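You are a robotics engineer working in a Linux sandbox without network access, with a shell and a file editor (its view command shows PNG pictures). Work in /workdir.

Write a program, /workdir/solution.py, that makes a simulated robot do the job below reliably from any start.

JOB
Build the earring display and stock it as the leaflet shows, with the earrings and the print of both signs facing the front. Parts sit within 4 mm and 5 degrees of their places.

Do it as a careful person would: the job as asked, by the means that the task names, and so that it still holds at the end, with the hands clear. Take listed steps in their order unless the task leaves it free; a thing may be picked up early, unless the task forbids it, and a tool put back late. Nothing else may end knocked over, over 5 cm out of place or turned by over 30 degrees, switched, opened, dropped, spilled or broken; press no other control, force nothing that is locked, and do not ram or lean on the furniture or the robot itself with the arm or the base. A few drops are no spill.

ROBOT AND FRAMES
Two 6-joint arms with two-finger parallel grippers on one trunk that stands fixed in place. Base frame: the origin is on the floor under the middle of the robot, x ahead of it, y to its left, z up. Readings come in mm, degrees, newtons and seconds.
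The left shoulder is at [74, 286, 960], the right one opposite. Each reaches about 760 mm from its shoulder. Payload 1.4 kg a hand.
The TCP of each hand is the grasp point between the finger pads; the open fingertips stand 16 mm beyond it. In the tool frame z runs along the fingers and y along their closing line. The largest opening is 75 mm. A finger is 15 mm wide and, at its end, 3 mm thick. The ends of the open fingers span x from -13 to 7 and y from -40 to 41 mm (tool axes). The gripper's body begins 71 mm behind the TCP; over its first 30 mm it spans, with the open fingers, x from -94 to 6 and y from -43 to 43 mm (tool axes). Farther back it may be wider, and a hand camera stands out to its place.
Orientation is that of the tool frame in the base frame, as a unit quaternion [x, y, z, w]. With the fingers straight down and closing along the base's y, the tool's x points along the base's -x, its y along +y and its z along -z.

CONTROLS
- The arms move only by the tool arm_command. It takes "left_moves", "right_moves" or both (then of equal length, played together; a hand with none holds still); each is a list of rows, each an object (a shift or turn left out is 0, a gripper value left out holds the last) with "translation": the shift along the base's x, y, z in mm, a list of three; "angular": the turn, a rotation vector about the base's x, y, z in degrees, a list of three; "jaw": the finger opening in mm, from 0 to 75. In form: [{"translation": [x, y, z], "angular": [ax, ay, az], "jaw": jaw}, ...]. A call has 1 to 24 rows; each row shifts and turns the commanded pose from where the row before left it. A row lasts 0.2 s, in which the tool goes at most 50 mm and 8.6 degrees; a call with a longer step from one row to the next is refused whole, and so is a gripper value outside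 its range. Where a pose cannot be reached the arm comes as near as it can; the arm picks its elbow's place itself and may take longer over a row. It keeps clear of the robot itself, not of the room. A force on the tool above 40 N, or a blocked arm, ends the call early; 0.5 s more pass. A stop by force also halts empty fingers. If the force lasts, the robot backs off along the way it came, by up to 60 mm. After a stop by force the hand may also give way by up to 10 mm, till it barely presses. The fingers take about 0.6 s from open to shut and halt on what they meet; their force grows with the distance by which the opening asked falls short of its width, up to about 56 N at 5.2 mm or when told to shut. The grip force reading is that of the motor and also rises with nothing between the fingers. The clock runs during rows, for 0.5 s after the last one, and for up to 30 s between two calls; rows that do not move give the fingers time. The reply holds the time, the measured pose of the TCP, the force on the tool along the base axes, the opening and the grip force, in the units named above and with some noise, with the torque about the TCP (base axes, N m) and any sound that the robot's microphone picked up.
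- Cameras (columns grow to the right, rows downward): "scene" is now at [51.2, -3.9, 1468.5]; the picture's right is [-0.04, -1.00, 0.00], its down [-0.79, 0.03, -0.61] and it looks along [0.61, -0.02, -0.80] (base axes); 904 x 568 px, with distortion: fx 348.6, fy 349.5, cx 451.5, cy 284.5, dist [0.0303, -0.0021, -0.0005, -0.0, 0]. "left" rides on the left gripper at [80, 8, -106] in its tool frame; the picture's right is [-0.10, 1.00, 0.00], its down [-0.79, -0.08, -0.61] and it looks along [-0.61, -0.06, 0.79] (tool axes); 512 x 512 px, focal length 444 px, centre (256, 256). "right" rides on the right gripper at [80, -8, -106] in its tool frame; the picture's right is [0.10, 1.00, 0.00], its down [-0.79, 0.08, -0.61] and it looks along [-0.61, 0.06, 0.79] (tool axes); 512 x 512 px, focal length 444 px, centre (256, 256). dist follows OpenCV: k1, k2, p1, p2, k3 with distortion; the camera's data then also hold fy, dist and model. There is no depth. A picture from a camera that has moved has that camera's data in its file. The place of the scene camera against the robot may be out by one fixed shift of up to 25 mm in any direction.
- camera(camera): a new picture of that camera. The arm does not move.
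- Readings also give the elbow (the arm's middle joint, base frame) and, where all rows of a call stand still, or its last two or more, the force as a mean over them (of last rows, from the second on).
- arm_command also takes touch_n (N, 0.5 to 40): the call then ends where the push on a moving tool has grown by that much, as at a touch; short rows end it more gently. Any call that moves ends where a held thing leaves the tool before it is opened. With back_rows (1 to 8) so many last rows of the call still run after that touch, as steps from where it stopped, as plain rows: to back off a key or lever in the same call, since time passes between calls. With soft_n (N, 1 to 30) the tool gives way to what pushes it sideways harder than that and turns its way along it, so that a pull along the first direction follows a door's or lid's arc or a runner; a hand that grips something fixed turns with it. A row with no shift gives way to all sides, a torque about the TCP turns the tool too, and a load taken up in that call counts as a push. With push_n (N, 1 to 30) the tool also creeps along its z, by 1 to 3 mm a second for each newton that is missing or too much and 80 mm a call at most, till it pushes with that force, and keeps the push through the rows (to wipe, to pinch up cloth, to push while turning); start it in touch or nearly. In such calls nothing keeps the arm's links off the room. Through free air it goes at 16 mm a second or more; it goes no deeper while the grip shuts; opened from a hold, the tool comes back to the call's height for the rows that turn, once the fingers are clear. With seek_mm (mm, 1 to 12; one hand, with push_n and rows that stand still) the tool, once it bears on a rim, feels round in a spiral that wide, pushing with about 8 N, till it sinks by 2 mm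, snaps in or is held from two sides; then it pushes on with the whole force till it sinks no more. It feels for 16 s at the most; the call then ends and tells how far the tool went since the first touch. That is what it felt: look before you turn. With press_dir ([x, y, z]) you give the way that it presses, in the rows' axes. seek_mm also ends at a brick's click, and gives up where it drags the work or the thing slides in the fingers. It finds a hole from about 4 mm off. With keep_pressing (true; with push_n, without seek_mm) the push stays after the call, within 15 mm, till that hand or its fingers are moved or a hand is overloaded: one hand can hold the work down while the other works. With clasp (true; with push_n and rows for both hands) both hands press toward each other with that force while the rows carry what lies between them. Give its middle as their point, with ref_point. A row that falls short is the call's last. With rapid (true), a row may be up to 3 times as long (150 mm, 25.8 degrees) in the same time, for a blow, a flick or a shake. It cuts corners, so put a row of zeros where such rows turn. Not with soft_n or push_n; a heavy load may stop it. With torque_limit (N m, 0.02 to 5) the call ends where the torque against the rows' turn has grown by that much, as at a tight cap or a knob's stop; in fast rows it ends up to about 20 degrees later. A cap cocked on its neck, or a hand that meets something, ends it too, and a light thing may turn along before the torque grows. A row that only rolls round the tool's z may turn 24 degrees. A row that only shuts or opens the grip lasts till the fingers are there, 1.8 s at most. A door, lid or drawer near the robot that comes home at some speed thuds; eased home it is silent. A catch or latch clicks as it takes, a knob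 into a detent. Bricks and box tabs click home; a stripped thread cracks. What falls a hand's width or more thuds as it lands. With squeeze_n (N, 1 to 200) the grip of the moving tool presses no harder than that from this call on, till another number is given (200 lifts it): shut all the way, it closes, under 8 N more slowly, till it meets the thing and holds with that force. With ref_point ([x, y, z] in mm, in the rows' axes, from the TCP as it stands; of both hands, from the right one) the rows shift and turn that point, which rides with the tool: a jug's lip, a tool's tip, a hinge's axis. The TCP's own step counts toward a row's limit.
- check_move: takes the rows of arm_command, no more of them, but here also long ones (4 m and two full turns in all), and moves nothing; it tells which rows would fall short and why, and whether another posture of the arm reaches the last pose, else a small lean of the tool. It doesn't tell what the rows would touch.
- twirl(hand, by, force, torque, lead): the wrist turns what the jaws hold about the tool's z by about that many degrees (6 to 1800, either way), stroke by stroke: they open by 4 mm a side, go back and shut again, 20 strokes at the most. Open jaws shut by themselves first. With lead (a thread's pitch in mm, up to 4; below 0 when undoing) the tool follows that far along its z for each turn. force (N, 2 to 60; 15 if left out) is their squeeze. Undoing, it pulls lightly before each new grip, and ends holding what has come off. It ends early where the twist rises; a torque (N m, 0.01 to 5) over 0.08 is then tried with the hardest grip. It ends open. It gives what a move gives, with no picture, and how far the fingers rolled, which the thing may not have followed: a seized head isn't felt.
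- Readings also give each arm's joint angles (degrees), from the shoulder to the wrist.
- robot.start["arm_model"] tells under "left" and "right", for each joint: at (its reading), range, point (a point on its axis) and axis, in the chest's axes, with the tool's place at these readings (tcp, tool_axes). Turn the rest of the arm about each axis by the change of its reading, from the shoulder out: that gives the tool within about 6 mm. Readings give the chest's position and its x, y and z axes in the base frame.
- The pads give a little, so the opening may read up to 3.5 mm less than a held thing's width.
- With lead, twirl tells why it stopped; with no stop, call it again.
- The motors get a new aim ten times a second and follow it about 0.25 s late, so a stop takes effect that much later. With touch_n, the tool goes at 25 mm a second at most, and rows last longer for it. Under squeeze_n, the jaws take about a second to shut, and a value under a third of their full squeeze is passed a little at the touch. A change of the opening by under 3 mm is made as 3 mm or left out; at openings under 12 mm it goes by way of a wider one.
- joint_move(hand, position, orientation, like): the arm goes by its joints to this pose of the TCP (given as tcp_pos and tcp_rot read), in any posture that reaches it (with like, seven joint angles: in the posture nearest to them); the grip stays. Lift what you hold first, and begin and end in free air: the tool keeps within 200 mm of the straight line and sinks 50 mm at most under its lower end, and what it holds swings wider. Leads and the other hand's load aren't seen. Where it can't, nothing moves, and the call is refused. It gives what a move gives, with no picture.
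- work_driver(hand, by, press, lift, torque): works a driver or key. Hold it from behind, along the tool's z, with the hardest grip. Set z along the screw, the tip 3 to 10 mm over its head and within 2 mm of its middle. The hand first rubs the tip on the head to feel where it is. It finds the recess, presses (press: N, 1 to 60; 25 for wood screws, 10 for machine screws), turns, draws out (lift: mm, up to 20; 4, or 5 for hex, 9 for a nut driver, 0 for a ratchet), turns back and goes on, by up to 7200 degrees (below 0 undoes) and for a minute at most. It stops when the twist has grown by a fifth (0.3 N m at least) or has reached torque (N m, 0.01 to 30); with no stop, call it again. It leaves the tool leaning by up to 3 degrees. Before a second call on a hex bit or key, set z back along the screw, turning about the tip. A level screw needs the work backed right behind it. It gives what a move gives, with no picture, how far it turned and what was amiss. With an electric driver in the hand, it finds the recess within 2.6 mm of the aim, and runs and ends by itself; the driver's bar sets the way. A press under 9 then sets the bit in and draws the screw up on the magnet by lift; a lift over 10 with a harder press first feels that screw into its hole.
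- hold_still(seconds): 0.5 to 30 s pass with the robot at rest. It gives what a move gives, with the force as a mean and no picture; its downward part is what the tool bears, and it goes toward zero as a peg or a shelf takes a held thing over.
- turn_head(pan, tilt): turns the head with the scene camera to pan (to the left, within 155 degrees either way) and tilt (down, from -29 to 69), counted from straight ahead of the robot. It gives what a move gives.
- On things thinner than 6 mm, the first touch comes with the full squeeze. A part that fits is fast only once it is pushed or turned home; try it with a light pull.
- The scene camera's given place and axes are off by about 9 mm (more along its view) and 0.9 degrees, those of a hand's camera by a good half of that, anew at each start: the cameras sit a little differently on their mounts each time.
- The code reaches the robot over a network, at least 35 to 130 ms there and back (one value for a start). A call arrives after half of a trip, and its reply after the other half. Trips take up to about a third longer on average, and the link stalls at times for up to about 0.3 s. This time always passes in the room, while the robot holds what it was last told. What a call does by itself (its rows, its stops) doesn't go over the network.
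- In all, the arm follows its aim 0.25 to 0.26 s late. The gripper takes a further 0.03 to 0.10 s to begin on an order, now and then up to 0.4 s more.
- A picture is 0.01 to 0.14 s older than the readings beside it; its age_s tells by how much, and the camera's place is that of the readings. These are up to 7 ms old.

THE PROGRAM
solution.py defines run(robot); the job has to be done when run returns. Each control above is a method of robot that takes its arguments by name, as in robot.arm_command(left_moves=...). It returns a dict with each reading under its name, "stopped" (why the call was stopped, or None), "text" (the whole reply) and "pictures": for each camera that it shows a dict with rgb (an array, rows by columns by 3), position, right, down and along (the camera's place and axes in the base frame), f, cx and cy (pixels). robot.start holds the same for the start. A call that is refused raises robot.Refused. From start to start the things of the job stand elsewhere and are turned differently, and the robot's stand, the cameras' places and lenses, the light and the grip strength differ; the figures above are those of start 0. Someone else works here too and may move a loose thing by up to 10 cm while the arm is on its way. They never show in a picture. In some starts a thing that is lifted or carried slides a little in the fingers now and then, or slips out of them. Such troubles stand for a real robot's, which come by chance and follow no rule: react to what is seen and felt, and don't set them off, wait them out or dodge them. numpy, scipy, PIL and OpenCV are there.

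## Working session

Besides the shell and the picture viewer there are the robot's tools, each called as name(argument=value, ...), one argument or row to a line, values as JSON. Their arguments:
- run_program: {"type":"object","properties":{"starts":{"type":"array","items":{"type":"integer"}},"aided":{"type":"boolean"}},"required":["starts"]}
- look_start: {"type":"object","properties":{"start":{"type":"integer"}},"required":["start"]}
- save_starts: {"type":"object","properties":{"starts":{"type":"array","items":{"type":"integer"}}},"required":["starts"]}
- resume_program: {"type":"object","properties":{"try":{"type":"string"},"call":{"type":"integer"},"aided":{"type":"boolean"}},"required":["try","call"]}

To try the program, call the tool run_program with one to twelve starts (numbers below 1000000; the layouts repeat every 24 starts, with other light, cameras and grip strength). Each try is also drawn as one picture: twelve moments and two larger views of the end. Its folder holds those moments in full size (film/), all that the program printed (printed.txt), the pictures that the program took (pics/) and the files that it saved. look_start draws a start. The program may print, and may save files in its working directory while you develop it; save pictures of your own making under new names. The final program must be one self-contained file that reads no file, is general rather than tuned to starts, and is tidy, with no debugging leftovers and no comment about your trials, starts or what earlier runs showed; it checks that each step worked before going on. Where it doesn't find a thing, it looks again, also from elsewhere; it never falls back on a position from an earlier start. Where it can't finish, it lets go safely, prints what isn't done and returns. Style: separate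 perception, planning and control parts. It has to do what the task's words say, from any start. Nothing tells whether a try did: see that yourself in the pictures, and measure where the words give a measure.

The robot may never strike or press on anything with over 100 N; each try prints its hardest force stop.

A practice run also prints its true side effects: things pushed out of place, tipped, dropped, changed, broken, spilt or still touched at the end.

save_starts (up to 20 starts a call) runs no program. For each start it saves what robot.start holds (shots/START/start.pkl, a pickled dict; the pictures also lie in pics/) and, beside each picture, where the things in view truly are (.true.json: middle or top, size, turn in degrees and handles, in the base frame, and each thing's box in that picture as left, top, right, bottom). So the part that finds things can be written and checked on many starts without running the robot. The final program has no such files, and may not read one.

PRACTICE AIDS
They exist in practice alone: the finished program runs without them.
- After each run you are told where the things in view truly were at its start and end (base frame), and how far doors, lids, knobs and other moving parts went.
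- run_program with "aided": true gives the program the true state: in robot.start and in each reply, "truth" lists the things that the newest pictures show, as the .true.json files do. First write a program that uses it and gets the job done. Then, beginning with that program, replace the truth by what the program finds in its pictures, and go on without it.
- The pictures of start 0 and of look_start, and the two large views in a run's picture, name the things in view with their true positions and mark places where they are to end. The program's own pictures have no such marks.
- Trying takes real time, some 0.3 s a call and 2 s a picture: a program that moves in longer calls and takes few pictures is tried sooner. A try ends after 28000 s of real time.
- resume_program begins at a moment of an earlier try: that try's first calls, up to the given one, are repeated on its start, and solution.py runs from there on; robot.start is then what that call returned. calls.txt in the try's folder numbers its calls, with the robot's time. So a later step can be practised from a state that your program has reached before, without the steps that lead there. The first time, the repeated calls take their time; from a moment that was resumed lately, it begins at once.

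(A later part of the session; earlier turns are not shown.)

```bash
cd /workdir/dev; cat src/f_workplace.py src/g_control.py
```

```text
# ======================================================================================
# Planning: bringing the work within reach
# ======================================================================================
# The base, and the signs at the back of the card rest, may come beyond the reach of an upright hand.

FACING = -90.
GYRATION = 130.
STRIDE = np.array([1, 1, GYRATION * RAD])
SIGN_REACH = 480.
PULL_LEAD = 50.
RIM_FROM, RIM_TO, RIM_BITE = SIDE_X + 3.5, 115., 8.


def overhang(bench, name, spots):
    return bench.beyond_front(carry(flat(spots), shape_of(name).footprint())).max(-1)


def nearer_hand(belief, name):
    return min(HANDS, key=lambda hand: length(belief.world(name)[:3, 3] - ROOT[hand]))


def handle_of_rest(belief):
    """The card by which the card rest is drawn near: the one nearest to its middle."""
    cards = [name for name in CARDS if belief.parent[name] == 'card rest']
    return min(cards, key=lambda name: length(belief.local[name][:2, 3]), default=None)


def drawn_spots(belief):
    return np.array([spot_of(belief.world('card rest') @ shift(y=-pull)) for pull in range(0, 166, 15)])


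def choose_drawn_spot(belief, bench, seat):
    """How far to draw the card rest toward the robot for a part at its back to go into its seat."""
    spots = drawn_spots(belief)
    cost = np.arange(len(spots)) / 8 + ((overhang(bench, 'card rest', spots) - 45).clip(0) / 22) ** 2
    cost += (20 - apart('card rest', spots, 'base', belief.spot('base'))).clip(0) ** 2 / 8
    cost += [min(seat.best_grip(belief.moved('card rest', spot), bench.fence)[0], 40 + off)
             for spot, off in zip(spots, length(spots - likely_drawn_spot(belief)) / 10)]
    return spots[cost.argmin()]


def likely_drawn_spot(belief):
    spots, root = drawn_spots(belief), ROOT[nearer_hand(belief, 'card rest')]
    headers = (flat(spots) @ belief.local['header'])[:, :2, 3]
    return spots[np.abs(length(headers - root[:2]) - SIGN_REACH).argmin()]


def choose_workplace(belief, bench, seats):
    """The spot for the base at which every seat is well within the reach of the hand that fetches its part."""
    near = likely_drawn_spot(belief)
    spots = grid(np.arange(355, 481, 15), np.arange(-160, 161, 15), FACING + np.arange(-12, 13, 3))
    gaps = np.min([apart('base', spots, 'card rest', belief.spot('card rest')), apart('base', spots, 'card rest', near),
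                   apart('base', spots, 'side rest', belief.spot('side rest')) - 25], axis=0)
    over = overhang(bench, 'base', spots)
    able = (gaps > 18) & (gaps < 130) & (over < 65)
    if not able.any():
        raise Setback('the table has no room for the base within reach')
    spots, cost = spots[able], ((over + 8).clip(0) / 16)[able] ** 1.5 + ((30 - gaps).clip(0) / 6)[able] ** 2
    plan, stocker = belief.moved('base', spots[cost.argmin()]), nearer_hand(belief, 'card rest')
    for seat in seats:
        if seat.name == handle_of_rest(belief):
            plan = plan.moved('card rest', near)
        hand = stocker if plan.parent[seat.name] == 'card rest' else OTHER[stocker]
        cost = cost + seat_costs(plan, bench.fence, hand, seat, spots)
        plan.put(seat.name, seat.parent, inverse(plan.world(seat.parent)) @ seat.placed(plan), np.zeros(6))
    return spots[cost.argmin()]


def seat_costs(belief, fence, hand, seat, spots):
    """How awkward it is for a hand to fill a seat, for each of many spots of the base."""
    def space_of(name):
        return Space(belief, hand, fence, ignore={seat.name, *belief.things()} - set(belief.family(name)) | {seat.name}, alone=True)

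    grips, costs = grips_for(seat.kind)
    if seat.kind != 'shelf':
        costs = awkwardness(space_of(seat.name), thickness_of(seat.name), fetching(belief, seat.name, grips), costs / 3)
    display, best = space_of('base'), np.full(len(spots), 9. if seat.kind in ('shelf', 'card') else 60.)
    for seat.end in (-1, 1):
        stages = delivering(seat.goals(belief), grips)
        room = np.min([display.room(*hand_cloud(tools, thickness_of(seat.name) + play)) for tools, play in stages], axis=0)
        able = np.flatnonzero(np.isfinite(costs) & (room > 4))
        tools = inverse(belief.world('base')) @ np.array([tools[able] for tools, _ in stages])
        slack = display.reach(belief.on_table(spots)[:, None, None] @ tools).min(1)
        best = np.minimum(best, (costs[able] + 40 / (slack - 1).clip(2) + (3 - slack).clip(0)).min(1, initial=99))
    return best


def slide_path(belief, bench, goal):
    """Spots that take the base to its goal, clear of the rests and of as many shelves as may be, turning near the robot."""
    start = belief.spot('base')
    others = [name for name in belief.things() if belief.parent[name] == 'table' and name != 'base']
    swing = wrap(goal[2] - start[2])
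    best = None
    for swing in [swing] + [swing - 360 * np.sign(swing)] * int(abs(swing) > 150):
        end = np.r_[goal[:2], start[2] + swing]
        vias, scatter = np.linspace(start, end, 4)[1:3], np.array([50, 50, 10 + abs(swing) / 3])
        for _ in range(6):
            trials = vias + np.r_[np.zeros((1, 2, 3)), RANDOM.normal(0, 1, (120, 2, 3)) * scatter]
            keys = [np.tile(start, (len(trials), 1)), trials[:, 0], trials[:, 1], np.tile(end, (len(trials), 1))]
            paths = np.concatenate([np.linspace(a, b, 12, axis=1)[:, 1:] for a, b in zip(keys, keys[1:])], 1)
            steps = np.diff(paths, axis=1, prepend=keys[0][:, None]) * STRIDE
            bother = 1 + ((overhang(bench, 'base', paths) - 30).clip(0) / 15) ** 2
            cost = (np.abs(steps[..., 2]) * (paths[..., 0] - 490).clip(0) / 40).sum(1)
            for name in others:
                room = apart('base', paths, name, belief.spot(name))
                if kind_of(name) == 'shelf':
                    cost += 12 * (15 - room.min(1)).clip(0, 20)
                else:
                    bother += ((20 - room).clip(0) / 6) ** 2
            cost += (length(steps) * bother).sum(1)
            vias, scatter = trials[cost.argmin()], scatter * .6
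        if best is None or cost.min() < best[0]:
            best = cost.min(), [start, *vias, end]
    return path_through(*best[1])


def path_through(*spots):
    keys = np.array(spots) * STRIDE
    return np.vstack([keys[0]] + [dots(a, b, 8)[1:] for a, b in zip(keys, keys[1:])]) / STRIDE


def stride(spot, goals):
    """The slide from a spot to others, with the turn told as the way that a thing's rim goes."""
    way = goals - spot
    way[..., 2] = wrap(way[..., 2])
    return way * STRIDE


def in_the_way(belief, name, spots, path):
    """How much nearer than it should a shelf lies to the base's path, and to its goal."""
    along = np.min([apart(name, spots, 'base', spot) for spot in path[::-3]], axis=0)
    return np.maximum(10 - along, 22 - apart(name, spots, 'base', path[-1]))


def parking_spots(belief, bench, name, path):
    """Spots on the bare table where a shelf is out of the base's way and easy to pick up again, the best first."""
    spots = grid(np.arange(300, 621, 10), np.arange(-500, 560, 15), FACING + np.array([0, -15, 15, -30, 30, 70, 90, 110]))
    room = bench.room(carry(flat(spots), shape_of(name).footprint(25))).min(-1)
    spots, room = spots[room > 0], room[room > 0]
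    room = np.minimum(room + 12, 12 - in_the_way(belief, name, spots, path))
    for other in belief.things():
        if belief.parent[other] == 'table' and other not in (name, 'base'):
            room = np.minimum(room, apart(name, spots, other, belief.spot(other)) - 6)
    turned = np.abs(wrap(spots[:, 2] - belief.spot(name)[2], 180))
    reach = np.min([((length(spots[:, :2] - ROOT[hand][:2]) - 400).clip(0) / 60) ** 2
                    + 2 * (hand == nearer_hand(belief, 'card rest')) for hand in HANDS], axis=0)
    spots = spots[room > 12][(30 / room.clip(1, 30) + turned / 60 + reach)[room > 12].argsort()]
    return spots[np.unique(np.geomspace(1, len(spots), 40).astype(int)) - 1] if len(spots) else spots


def rim_grips():
    """Tool poses, in the base's axes, with one finger in a long slot and the other one outside."""
    grips = np.array([pinch(np.array([way * (RIM_FROM + RIM_TO) / 2, SIDE_Y + along, 20 - RIM_BITE]), tilt, X, flip)
                      for way in (-1, 1) for along in (-52, -26, 0, 26, 52) for tilt in range(-45, 46, 9) for flip in (1, -1)])
    points, radii = hand_cloud(grips, RIM_TO - RIM_FROM)
    sunk = (points[..., 2] - radii < 23) & (np.abs(points[..., 0]) - radii < RIM_TO - 5)
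    in_slot = (np.abs(points[..., 1] - SIDE_Y) < 66) & (np.abs(points[..., 0]) - radii > RIM_FROM - 6.2)
    return grips[(in_slot | ~sunk).all(1) & ((points[..., 2] - radii).min(1) > 8)]


def pushers():
    """Tool poses, in the card rest's axes, with the back of a finger at the middle of its front face."""
    point = np.array([0, -SHAPES['card rest'].size[1] / 2 - 4.5, 7])
    return np.array([pinch(point, tilt, Y, flip) for tilt in range(-24, 25, 8) for flip in (1, -1)])


def choose_hold(belief, fence, name, holds, opening, path):
    """The hand and hold that can take a thing farthest along its path, and how many spots far."""
    choices = []
    for hand in HANDS:
        space = Space(belief, hand, fence, ignore=[name], alone=True)
        # The motors' aim runs ahead of a hand that pulls, and it too has to keep clear of the robot.
        space.solids.append((ROBOT_BODY, shift(x=-PULL_LEAD * (path[-1, 0] < path[0, 0]))))
        tools = belief.on_table(path)[:, None] @ holds
        postures = joints_for(hand, tools)
        slack = np.minimum.accumulate(np.minimum(space.slack(postures), space.reach(shift(z=35) @ tools)), axis=0)
        counts = (slack > 12).sum(0)
        comfort = np.minimum(slack[counts - 1, np.arange(len(holds))], 25) / 8
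        for k in np.argsort(-counts - comfort)[:60]:
            if counts[k] > 1:
                free = np.minimum.accumulate(space.clearance(postures[:counts[k]:2, k], opening)) > 7
                count = min(counts[k], 2 * free.sum())
                choices.append((count + comfort[k], hand, holds[k], count))
    choices = [choice for choice in choices if choice[3] > 1]
    if not choices:
        raise Setback(f'no hold on the {name} is in reach')
    return max(choices, key=lambda choice: choice[0])[1:]
# ======================================================================================
# Control: the arms
# ======================================================================================

JOINT_STIFFNESS = np.array([80, 80, 80, 20, 10, 10.]) * 1000 * RAD
FRICTION_LEAD = np.array([.3, .75, .55, .45, .3, .35])
WEIGHT_LEAD = np.array([0, -.25, .1, .05, 0, 0])
PARKED = {'left': np.array([52, -9, 107, 72, 0, 0.]), 'right': np.array([-22, -18, 112, 76, 0, 0.])}


def friction_scale(hand, q):
    """The shoulder's friction grows with the weight that it bears."""
    return np.array([1, .33 + 1.55 * max(sag(hand, q)[1], .1), 1, 1, 1, 1])


class Arm:
    """One soft arm.  Each joint trails its aim by a dead band, which is learnt and led."""

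    def __init__(self, rig, hand):
        self.rig, self.hand, self.belief = rig, hand, rig.belief
        self.command, self.sure = rig.tool_reading[hand], True
        self.lead = {way: WEIGHT_LEAD + way * FRICTION_LEAD for way in (1, -1)}
        self.way, self.turning_point = np.zeros(6), self.belief.read[hand]
        self.jaw = WIDE_OPEN

    @property
    def joints(self):
        return self.belief.true_joints(self.hand)

    @property
    def frame(self):
        """The tool's pose by the joint model alone; goals for the tool are given in these terms."""
        return tool_pose(self.hand, self.joints)

    @property
    def opening(self):
        return self.belief.opening[self.hand]

    def posture_for(self, tool):
        return joints_for(self.hand, tool @ inverse(self.belief.local[self.hand]))

    def aims(self, postures, lead):
        """Motor aims that bring the joints through these true postures."""
        middle, half = (self.lead[1] + self.lead[-1]) / 2, (self.lead[1] - self.lead[-1]) / 2
        aims = []
        for wanted in self.belief.as_read(self.hand, np.array(postures)):
            turned = np.abs(wanted - self.turning_point) > .08
            self.way = np.where(turned, np.sign(wanted - self.turning_point), self.way)
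            self.turning_point = np.where(turned, wanted - .07 * self.way, self.turning_point)
            aims.append(wanted + (middle + self.way * lead * (half + BACKLASH)) * friction_scale(self.hand, wanted))
        return np.array(aims)

    def rows(self, aims):
        rows = []
        for target in tool_pose(self.hand, np.clip(aims, JOINT_LOW - (1, 1, 7, 1, 1, 1), JOINT_HIGH + 1)):
            way = target[:3, 3] - self.command[:3, 3]
            angle = Rotation.from_matrix(target[:3, :3] @ self.command[:3, :3].T).as_rotvec(degrees=True)
            parts = int(max(length(way) / 49, length(angle) / 8.5)) + 1
            rows += [{'translation': (way / parts).tolist(), 'angular': (angle / parts).tolist()}] * parts
            self.command = target
        return rows

    def move(self, postures, free=True):
        before = self.belief.read[self.hand]
        self.rig.run({self.hand: self.rows(self.aims(postures, 1))})
        if free and self.sure:
            self.learn_lead(before)
        elif free:
            q = self.belief.read[self.hand]
            lead = np.where(self.way > 0, self.lead[1], self.lead[-1]) * friction_scale(self.hand, q)
            self.command, self.sure = tool_pose(self.hand, q + lead), True

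    def bear(self, tools, loads, point):
        """Moves through tool poses in touch with something, exerting loads (force, torque) at a point of the tool."""
        postures = self.posture_for(np.array(tools))
        points = carry(np.array(tools) @ inverse(self.belief.world(self.hand)), point[None])[:, 0]
        torques = [leverage(self.hand, q, at)[:, :len(load)] @ load for q, at, load in zip(postures, points, loads)]
        self.rig.run({self.hand: self.rows(self.aims(postures, 1) + torques / JOINT_STIFFNESS)})
        self.belief.strain(self.hand, points[-1])

    def learn_lead(self, before):
        q = self.belief.read[self.hand]
        trail = (joints_for(self.hand, self.command) - q) / friction_scale(self.hand, q)
        for way in (1, -1):
            surprise = np.clip(trail - self.lead[way], -.8, .8)
            telling = (self.way == way) & ((way * (q - before) > .15) | (way * surprise > 0))
            self.lead[way] = self.lead[way] + .6 * surprise * telling
            self.lead[-way] = self.lead[-way] + .25 * surprise * telling * (way * (q - before) > .15)
        middle = (self.lead[1] + self.lead[-1]) / 2
        half = np.clip((self.lead[1] - self.lead[-1]) / 2, .1, 2 * FRICTION_LEAD)
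        self.lead = {1: middle + half, -1: middle - half}

    def follow(self, path, pace=38.):
        """Goes through the postures of a route, easing into each."""
        postures, q = [], self.joints
        for goal in path:
            places = tool_pose(self.hand, np.linspace(q, goal, 9))
            steps = [gap(a, b) for a, b in zip(places, places[1:])]
            count = int(8 * max(max(length(s[:3]) / pace, length(s[3:]) / (pace / 5.4)) for s in steps)) + 1
            share = np.r_[.4, np.ones(count - 1), .45, .15].cumsum()
            postures += [q + (goal - q) * s for s in share / share[-1]]
            q = goal
        self.move(postures)

    def glide(self, tool, pace=6., **how):
        """Moves the tool in a straight line."""
        here = self.belief.world(self.hand)
        change = gap(here, tool)
        steps = int(max(length(change[:3]) / pace, length(change[3:]) / (pace / 3))) + 1
        self.move(self.posture_for(between(here, tool, steps)), **how)

    def settle(self, tool, point, allowed, tries=6):
        """Closes in on a tool pose until the error at a point is within what is allowed, in that point's axes."""
        for attempt in range(tries + 1):
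            now = self.belief.world(self.hand)
            held = inverse(tool) @ point
            error = gap(now @ held, point) / allowed
            if np.abs(error).max() < 1 or attempt == tries:
                return np.abs(error).max()
            J = transfer(self.belief.local[self.hand] @ held) @ jacobian(self.hand, self.joints) / np.c_[allowed]
            wanted = error - np.clip(error, -.3, .3) * (np.abs(error) < .6)
            step = np.linalg.solve(J.T @ J + np.eye(6) * .6, J.T @ wanted)
            self.turning_point = self.belief.read[self.hand]
            self.move([self.joints + step])

    def swing(self, way):
        """Moves the fingertips a little way, slowly and with the wrist alone."""
        levers = leverage(self.hand, self.joints, carry(self.frame, TIP * Z))[3:5, :3] @ way * RAD
        step = np.r_[0, 0, 0, levers * (way @ way) / (levers @ levers), 0]
        shares = np.r_[np.linspace(0, 1, int(length(way) / .6) + 3)[1:], 1]
        self.turning_point = self.belief.read[self.hand]
        aims = self.aims(self.joints + np.outer(shares, step), .8)
        self.rig.run({self.hand: self.rows(np.where(step == 0, joints_for(self.hand, self.command), aims))})

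    def relax(self):
        """Takes the motors' pull off whatever the hand touches."""
        self.rig.run({self.hand: self.rows(self.aims([self.joints], 0))})
        self.way, self.turning_point = np.zeros(6), self.belief.read[self.hand]

    def set_jaw(self, jaw, squeeze=200):
        self.jaw = jaw
        self.rig.run({self.hand: [{'jaw': float(jaw)}]}, squeeze_n=squeeze)

    def start_over(self, sure):
        """A stop sets the command to the reading.  After rows that fell short, that is only a first guess."""
        self.command, self.sure = self.rig.tool_reading[self.hand], sure
        self.way, self.turning_point = np.zeros(6), self.belief.read[self.hand]


class Rig:
    """The link to the robot: sends rows, takes in readings and pictures."""

    def __init__(self, robot):
        self.robot, self.belief = robot, Belief()
        self.tool_reading, self.force, self.grip_force = {}, {}, {}
        self.take(robot.start)
        self.arms = {hand: Arm(self, hand) for hand in HANDS}

    def take(self, reply):
        for hand in HANDS:
            angles, sign = reply[f'{hand}_joint angles'], SIGN[hand]
            q = np.array([-sign * angles[0], angles[1], angles[3], angles[4], sign * (angles[5] - 90), -sign * angles[6]])
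            T = pose(reply[f'{hand}_tcp_pos'], Rotation.from_quat(reply[f'{hand}_tcp_rot']).as_matrix())
            # The tool's place is read more finely than the joints.
            q = q + np.linalg.pinv(jacobian(hand, q)[:3], 1e-2) @ gap(tool_pose(hand, q), T)[:3]
            self.belief.set_joints(hand, q)
            self.belief.opening[hand] = reply[f'{hand}_opening']
            self.tool_reading[hand], self.force[hand] = T, np.array(reply[f'{hand}_force'])
            self.grip_force[hand] = reply[f'{hand}_gripper_force']

    def run(self, rows, **options):
        count = max(map(len, rows.values()))
        rows = {hand: some + [{}] * (count - len(some)) for hand, some in rows.items()}
        for first in range(0, count, 24):
            reply = self.robot.arm_command(**{f'{hand}_moves': some[first:first + 24] for hand, some in rows.items()},
                                           **options)
            self.take(reply)
            if reply['stopped'] or 'out of reach' in reply['text']:
                for hand in rows:
                    self.arms[hand].start_over(sure=bool(reply['stopped']))
                raise (Blocked if 'blocked' in str(reply['stopped']) else Setback)(reply['stopped'] or 'a pose is out of reach')

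    def park_both(self):
        """Takes the arms from where they start, high over the table, out of the scene camera's view."""
        for hand in HANDS:
            self.arms[hand].follow([PARKED[hand]])

    def scene(self, pan, tilt):
        self.robot.turn_head(pan=pan, tilt=tilt)
        return self.robot.camera(camera='scene')['pictures']['scene']

    def view(self, hand):
        return View(self.belief, hand, self.robot.camera(camera=hand)['pictures'][hand]['rgb'])
```

```bash
cd /workdir/dev; cat src/h_skills.py
```

```text
# ======================================================================================
# Control: looking, picking and fitting
# ======================================================================================


class Hands:
    """The two arms at work: one handles a part while the other one's camera watches."""

    def __init__(self, rig):
        self.rig, self.belief, self.arms = rig, rig.belief, rig.arms
        self.fence, self.views = None, []

    def space(self, hand, **options):
        return Space(self.belief, hand, self.fence, **options)

    def park(self, hand):
        arm = self.arms[hand]
        if travel(arm.joints, PARKED[hand]) > 40:
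            arm.follow(route(self.space(hand), arm.joints, PARKED[hand], arm.opening))

    def go(self, hand, q):
        """Takes an arm to a posture; the other arm makes way if need be."""
        arm = self.arms[hand]
        if self.space(hand).room_to_other_arm(q[None], arm.opening)[0] < 25:
            self.park(OTHER[hand])
        try:
            path = route(self.space(hand), arm.joints, q, arm.opening)
        except Setback:
            self.park(OTHER[hand])
            path = route(self.space(hand), arm.joints, q, arm.opening)
        arm.follow(path)

    def look(self, cameras, *subjects, plausible=lambda belief: True):
        """Corrects the belief by a picture from each camera, if they show the subjects about where they are expected."""
        names = list(dict.fromkeys(name for subject in subjects for name in steady_family(self.belief, subject)))
        self.views = views = [self.rig.view(hand) for hand in cameras]
        fit = best_fit(self.belief, views, names, [*cameras, *subjects], plausible)
        good = fit.share() > .35 and all(fit.share(name) > .25 for name in subjects if fit.expected.get(name, 0) > 10)
        self.note(views, fit, subjects, good)
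        if good:
            self.belief.adopt(fit.belief)
        return good

    def note(self, *args):
        pass

    def close_on(self, name, hand, grip):
        """Brings the open jaws round a thing, guided by the hand's camera, and shuts them."""
        arm, belief = self.arms[hand], self.belief
        arm.set_jaw(thickness_of(name) + JAW_PLAY)
        self.go(hand, arm.posture_for(belief.world(name) @ grip @ shift(z=-STAND_OFF)))
        belief.loosen(belief.family(name)[0], lying(2, .8))
        for stand_off in (STAND_OFF - 8, 0):
            if belief.parent[name] in SHELVES:
                self.lean_of(hand, name)
            if not self.look([hand], name):
                raise Setback(f'the {name} is not where it was')
            tool = belief.world(name) @ grip @ shift(z=-stand_off)
            arm.glide(tool)
            arm.settle(tool, tool @ shift(z=8), np.array([1.5, 1.2, 1.2, 1, 1, 1]), 3)
        self.look([hand], name)
        arm.set_jaw(0)
        self.say('closed', arm.opening, self.rig.grip_force[hand], gap(grip, belief.relative(hand, name)))

    def pick(self, name, hand, grip):
        arm, belief = self.arms[hand], self.belief
        self.close_on(name, hand, grip)
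        self.take_in_hand(name, hand)
        arm.relax()
        arm.glide(shift(z=LIFT) @ belief.world(hand), 5, free=False)
        if not self.look([hand], name):
            raise Setback(f'the {name} is not in the hand')
        self.say('held', arm.opening, gap(grip, belief.relative(hand, name)))

    def take_in_hand(self, name, hand):
        """The closing pads have centred the thing and turned it parallel to themselves."""
        belief = self.belief
        across = X if kind_of(name) == 'side' else Y
        local = belief.relative(name, hand)
        normal = local[:3, :3] @ across
        local = turn(np.cross(normal, Y) * np.sign(normal[1]), 1 / RAD) @ local
        local = shift(y=-local[1, 3]) @ local
        belief.put(name, hand, local, np.zeros(6))
        belief.loosen(name, np.r_[1.2 - .9 * across, .5 + .7 * across], inverse(local)[:3, 3])

    def watch(self, hand, seat, tools):
        """Brings the other hand's camera to where it tells most about the part over its seat."""
        watcher, postures = self.arms[OTHER[hand]], self.arms[hand].posture_for(np.array(tools))
        names = [seat.name] + steady_family(self.belief, 'base')
        if watcher.jaw != WIDE_OPEN:
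            watcher.set_jaw(WIDE_OPEN)
        later = self.belief.copy()
        later.set_joints(hand, later.as_read(hand, postures[-1]))
        later.strain(hand, later.world(seat.name)[:3, 3])
        unsettle_display(later, 1.5)
        later = foresee(later, hand, postures[-1], names)[0]
        space = Space(later, watcher.hand, self.fence)
        for q in postures[:-1]:
            space.avoid_other_arm(q)
        for q in ranked_views(space, seat.frame(later)[:3, 3] + Z * seat.depth, names, seat.concern)[:4]:
            try:
                return watcher.follow(route(self.space(watcher.hand), watcher.joints, q, watcher.opening))
            except Setback:
                pass
        raise Setback(f'no view of the place for the {seat.name}')

    def let_go(self, name, hand, parent):
        self.arms[hand].relax()
        self.belief.hand_over(name, parent)
        self.withdraw(hand, thickness_of(name) + JAW_PLAY)

    def withdraw(self, hand, jaw):
        self.arms[hand].set_jaw(jaw)
        self.arms[hand].glide(self.belief.world(hand) @ shift(z=-STAND_OFF), free=False)

    def back_out(self, hand):
        """Lifts a hand clear of whatever it is near; empty jaws open first."""
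        arm, belief = self.arms[hand], self.belief
        if not belief.riders(hand) and arm.jaw == 0:
            arm.set_jaw(arm.opening + JAW_PLAY)
        if self.space(hand, alone=True).clearance(arm.joints[None], arm.opening)[0] < 15:
            arm.glide(shift(z=35) @ belief.world(hand), 4, free=False)

    def lay_down(self, name, hand, spot):
        """Puts the held thing flat on the table."""
        arm, belief = self.arms[hand], self.belief

        def tool(height):
            return shift(z=height) @ belief.on_table(spot) @ inverse(belief.local[name])

        self.go(hand, arm.posture_for(tool(30)))
        arm.glide(tool(8))
        arm.bear([tool(height) for height in (6, 4, 2, 0, 0, 0)], -np.outer((0, 0, 0, 1, 2, 2), Z), belief.world(name)[:3, 3])
        self.let_go(name, hand, 'table')
        belief.put(name, 'table', flat(belief.spot(name)), lying(4, 2))
        self.look([hand], name)

    def visit(self, hand, target, names, concern, belief=None, **distances):
        """Takes a hand's camera to a telling view of things."""
        space = Space(belief or self.belief, hand, self.fence, alone=True)
        for q in ranked_views(space, target, names, concern, **distances)[:4]:
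            try:
                return self.go(hand, q)
            except Setback:
                pass
        raise Setback(f'no view of the {names[0]} is in reach')

    def lean_of(self, hand, card):
        """Takes a picture of a card on the display and tells how it leans."""
        if not self.look([hand], self.belief.parent[card]):
            raise Setback(f'the {self.belief.parent[card]} is not where it was')
        lean = card_lean(self.belief, self.views, card)
        self.say('      lean', card, lean, self.truth(card))
        return lean

    def stand_up(self, card):
        """Pushes a leaning card just past upright with shut fingers, so slowly that it stays there.

        Tells whether the card needed it.
        """
        belief = self.belief
        way = 1 if gap(upright(belief, card), belief.local[card])[3] > -1 else -1
        cost, hand, poke = choose_poke(belief, self.fence, card, way)
        self.say('STAND', card, hand, cost, way, poke[:3, 3], poke[:3, 2])
        if not np.isfinite(cost):
            raise Setback(f'the {card} is out of reach')
        arm = self.arms[hand]

        def place():
            return belief.world(belief.parent[card]) @ upright(belief, card)

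        def pushed():
            points = carry(inverse(place()) @ belief.world(hand), np.vstack(finger_pair(FINGER_POINTS, 0)))
            return (way * points[:, 1])[points[:, 2] < max(SHAPES['card'].size[2] + 2, points[:, 2].min() + 1)].max()

        arm.set_jaw(0, squeeze=15)
        self.go(hand, arm.posture_for(place() @ poke @ shift(z=-STAND_OFF)))
        unsettle_display(belief, .5)
        for stand_off in (16, 0):
            lean = self.lean_of(hand, card)
            if lean is not None and way * lean < LEAN_ALLOWED:
                return abs(lean) > LEAN_ALLOWED
            arm.glide(place() @ poke @ shift(z=-stand_off), 4)
        self.lean_of(hand, card)
        arm.settle(place() @ poke, place() @ poke @ shift(z=TIP), np.array([5, 2, 2, 3, 3, 3]), 3)
        missing = PAST_UPRIGHT - pushed()
        for _ in range(3):
            arm.swing(way * missing * place()[:3, 1])
            lean = self.lean_of(hand, card)
            missing = min(PAST_UPRIGHT + 1.5 - pushed(), 0 if lean is None else 2.2 + way * lean)
            self.say('    pushed', float(pushed()), missing, gap(place() @ poke, belief.world(hand)))
            if missing < 1.2:
                break
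        arm.swing(-8 * way * place()[:3, 1])
        arm.glide(belief.world(hand) @ shift(z=-16), 4)
        self.lean_of(hand, card)
        return True


PAST_UPRIGHT, LEAN_ALLOWED = 1.5, 3.9


def steady_family(belief, name):
    """A thing's family without the other cards on the display, which may lean any way."""
    return [other for other in belief.family(name) if other == name or belief.parent[other] not in SHELVES]


SHIFTINESS = {'base': lying(.15, .05), 'side': [.15, .3, .05, .05, .5, .1], 'shelf': [.4, .4, .1, .2, .05, .15],
              'card': [.2, .1, .05, .7, .05, .1], 'price': [.1, .1, .05, .3, .05, .1], 'header': [.5, .3, .1, .5, .05, .1]}


def unsettle_display(belief, sway):
    """Allows for the play of the display's parts, and for its frame swaying sideways by so many degrees."""
    together = {}
    for name in ['base'] + belief.riders('base'):
        belief.loosen(name, SHIFTINESS[kind_of(name)])
        if kind_of(name) == 'side':
            together[name] = np.r_[0, 0, 0, Y * sway]
            belief.loosen(name, together[name] / 3)
        elif kind_of(name) in ('shelf', 'header'):
            together[name] = np.r_[X * sway * RAD * belief.local[name][2, 3], 0, 0, 0]
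    belief.loosen_together(together)


PRESS = 2.5
LEAN_LIMIT = .085


class Fitting:
    """Feels a held part into its seat, one end after the other, under the eyes of both hands' cameras."""

    def __init__(self, hands, hand, seat):
        self.hands, self.belief, self.hand, self.arm, self.seat = hands, hands.belief, hand, hands.arms[hand], seat
        self.force = np.zeros(3)

    def tool_for(self, part):
        return self.seat.placed(self.belief, part) @ inverse(self.belief.local[self.seat.name])

    def miss(self, end):
        return self.seat.miss(self.belief, end)

    def caught(self, end):
        return self.miss(end)[2] < self.seat.depth - 2.5 and abs(self.miss(end)[1]) < 2.5

    def seated(self):
        return max(self.miss(end)[2] for end in (-1, 1)) < 2.5

    def inspect(self, tag='', sway=1.5):
        seat, belief = self.seat, self.belief
        unsettle_display(belief, sway if seat.bridges or seat.kind == 'card' else 0)
        belief.allow_slip(seat.name, 1 if self.force.any() else .2)
        seen = self.hands.look(HANDS, seat.name, *seat.holders, plausible=seat.possible)
        self.hands.say('   ', tag, self.miss(seat.end), self.miss(-seat.end), gap(np.eye(4), seat.part(belief))[3:], 'lean', np.array(
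            [gap(np.eye(4), belief.local[n])[4] for n in belief.riders('base') if kind_of(n) == 'side']))
        if not seen:
            raise Setback(f'the {seat.name} is not seen over its place')

    def steer(self, tag, end, *stages):
        """Takes the part through stages of (rows, pose, force at one end), all in the seat's axes, and looks."""
        seat, belief = self.seat, self.belief
        part, parts, forces = seat.part(belief), [], []
        for rows, next_part, next_force in stages:
            parts += list(between(part, next_part, rows))
            forces += list(np.linspace(self.force, next_force, rows + 1)[1:])
            part, self.force = next_part, next_force
        point = carry(belief.world(seat.name) @ seat.axes, seat.tip(end))
        self.arm.bear([self.tool_for(part) for part in parts], forces @ seat.frame(belief)[:3, :3].T, point)
        self.inspect(tag)

    def run(self):
        seat, hands = self.seat, self.hands
        hands.go(self.hand, self.arm.posture_for(self.tool_for(seat.approach(25))))
        hands.watch(self.hand, seat, [self.tool_for(part) for part in (seat.approach(25), np.eye(4), seat.approach(0))])
        self.belief.allow_slip(seat.name, 3)
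        self.inspect('high', .3)
        for self.seat in seat.stages():
            self.enter()
        if seat.bridges:
            self.straighten()
        hands.let_go(seat.name, self.hand, seat.parent)
        self.verify()

    def enter(self):
        seat = self.seat
        first, second = seat.end, -seat.end
        for attempt in range(4):
            if not self.caught(first):
                self.catch(first, lambda place: seat.slanted(first, place, place[1], place[2] + seat.rise, seat.roll))
            if seat.bridges and not self.caught(second):
                self.catch(second, lambda place: seat.slanted(second, place, 0, seat.depth / 2 - 1, seat.roll))
            elif not self.caught(second):
                self.level()
            if self.caught(first) and self.caught(second) and not self.seated():
                self.press_home(3 + attempt)
            if self.seated():
                return
        raise Setback(f'the {seat.name} does not go home')

    def verify(self):
        """Looks at the part once the hand has let go of it."""
        seat, belief, hands = self.seat, self.belief, self.hands
        for _ in range(2):
            belief.loosen(seat.name, [.5, .5, 1, 1, 1, .3])
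            unsettle_display(belief, 1.5)
            if seat.kind == 'card' and hands.look(HANDS, seat.parent) and card_lean(belief, hands.views, seat.name) is not None:
                return hands.say('    DONE', hands.truth(seat.name))
            seen = hands.look(HANDS, seat.name, plausible=seat.possible)
            hands.say('    DONE', self.miss(seat.end), self.miss(-seat.end), gap(np.eye(4), seat.part(belief))[3:], frame_lean(belief), hands.truth(seat.name))
            if seen and max(self.miss(end)[2] for end in (-1, 1)) < 3.5 and (seat.kind != 'header' or abs(frame_lean(belief)) < 1.1):
                return
        raise Setback(f'the {seat.name} does not sit right')

    def catch(self, end, pose_at):
        """Sets one end down by its place and sweeps it across until it drops in."""
        seat, feels = self.seat, self.seat.feels
        sway = min(LEAN_LIMIT * (seat.ends[0][1][2] + seat.depth), 11) * X * feels
        for attempt in range(5):
            def at(place, height):
                return pose_at(seat.home(self.belief, end) + place + Z * (seat.depth + height))

            landing = seat.landing(seat.end)
            if attempt:
                self.arm.glide(self.tool_for(at(self.miss(end) * (1, 1, 0), seat.hover)), 3, free=False)
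            self.force = 0 * Z
            self.arm.glide(self.tool_for(at(landing, seat.hover)), 4, free=end == seat.end)
            self.inspect('hover')
            self.steer('land', end, (3, at(landing, 0), 0 * Z), (3, at(landing, -1), -PRESS * Z))
            for effort in (2, 3, 3.5):
                miss = self.miss(end)
                if self.caught(end) or np.abs(miss * feels).max() > 6:
                    break
                way, goal = -np.sign(miss) * feels, miss * (1 - feels) * X * (not seat.bridges)
                self.steer('sweep', end, (7, at(goal + way * (1 + sway), -1), effort * way / length(way) - PRESS * Z),
                           (4, at(goal, -1), -PRESS * Z))
            if self.caught(end):
                return
        raise Setback(f'the {seat.name} does not catch')

    def level(self):
        """With one corner in the slot: sinks it, slides it to the slot's end and lowers the other corner."""
        seat, end = self.seat, self.seat.end

        def at(x, z, share):
            return seat.slanted(end, np.array([x * end, 0, z]), 0, z + share * max(seat.rise, seat.depth + 4))

        self.steer('sink', end, (3, at(-6, 3, .9), Y - Z), (3, at(-5, 1, 1), -Y - Z), (2, at(-4, 1, 1), -Z))
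        along = 2 * end * X
        self.steer('level', end, (4, at(1, 2, 1), along), (3, at(1, 1, .5), along - Z + .7 * Y),
                   (3, at(1, 0, .2), .7 * along - Z - .7 * Y), (2, at(0, 0, 0), -2 * Z))

    def press_home(self, force):
        """With both ends caught: lowers the part level, shaking it a little."""
        height = self.seat.part(self.belief)[2, 3]
        self.steer('press', 0, (3, shift(z=height * .8), 0 * Z), (3, shift(z=height * .3), X + Y - force / 2 * Z),
                   (3, shift(), -X - Y - force * Z), (2, shift(), -force * Z))

    def straighten(self):
        """Brings the display's frame upright by the part in the hand."""
        seat = self.seat
        for _ in range(4):
            off = frame_lean(self.belief) * RAD * (seat.frame(self.belief)[2, 3] - self.belief.world('base')[2, 3])
            if abs(frame_lean(self.belief)) < (.7 if seat.kind == 'header' else 1.2) or abs(off) < 2 and seat.kind == 'shelf':
                return
            self.steer('upright', 0, (4, shift(x=-off) @ seat.part(self.belief), 0 * Z))


def frame_lean(belief):
    return np.mean([gap(np.eye(4), belief.local[name])[4] for name in SIDES if belief.parent[name] == 'base'])
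```

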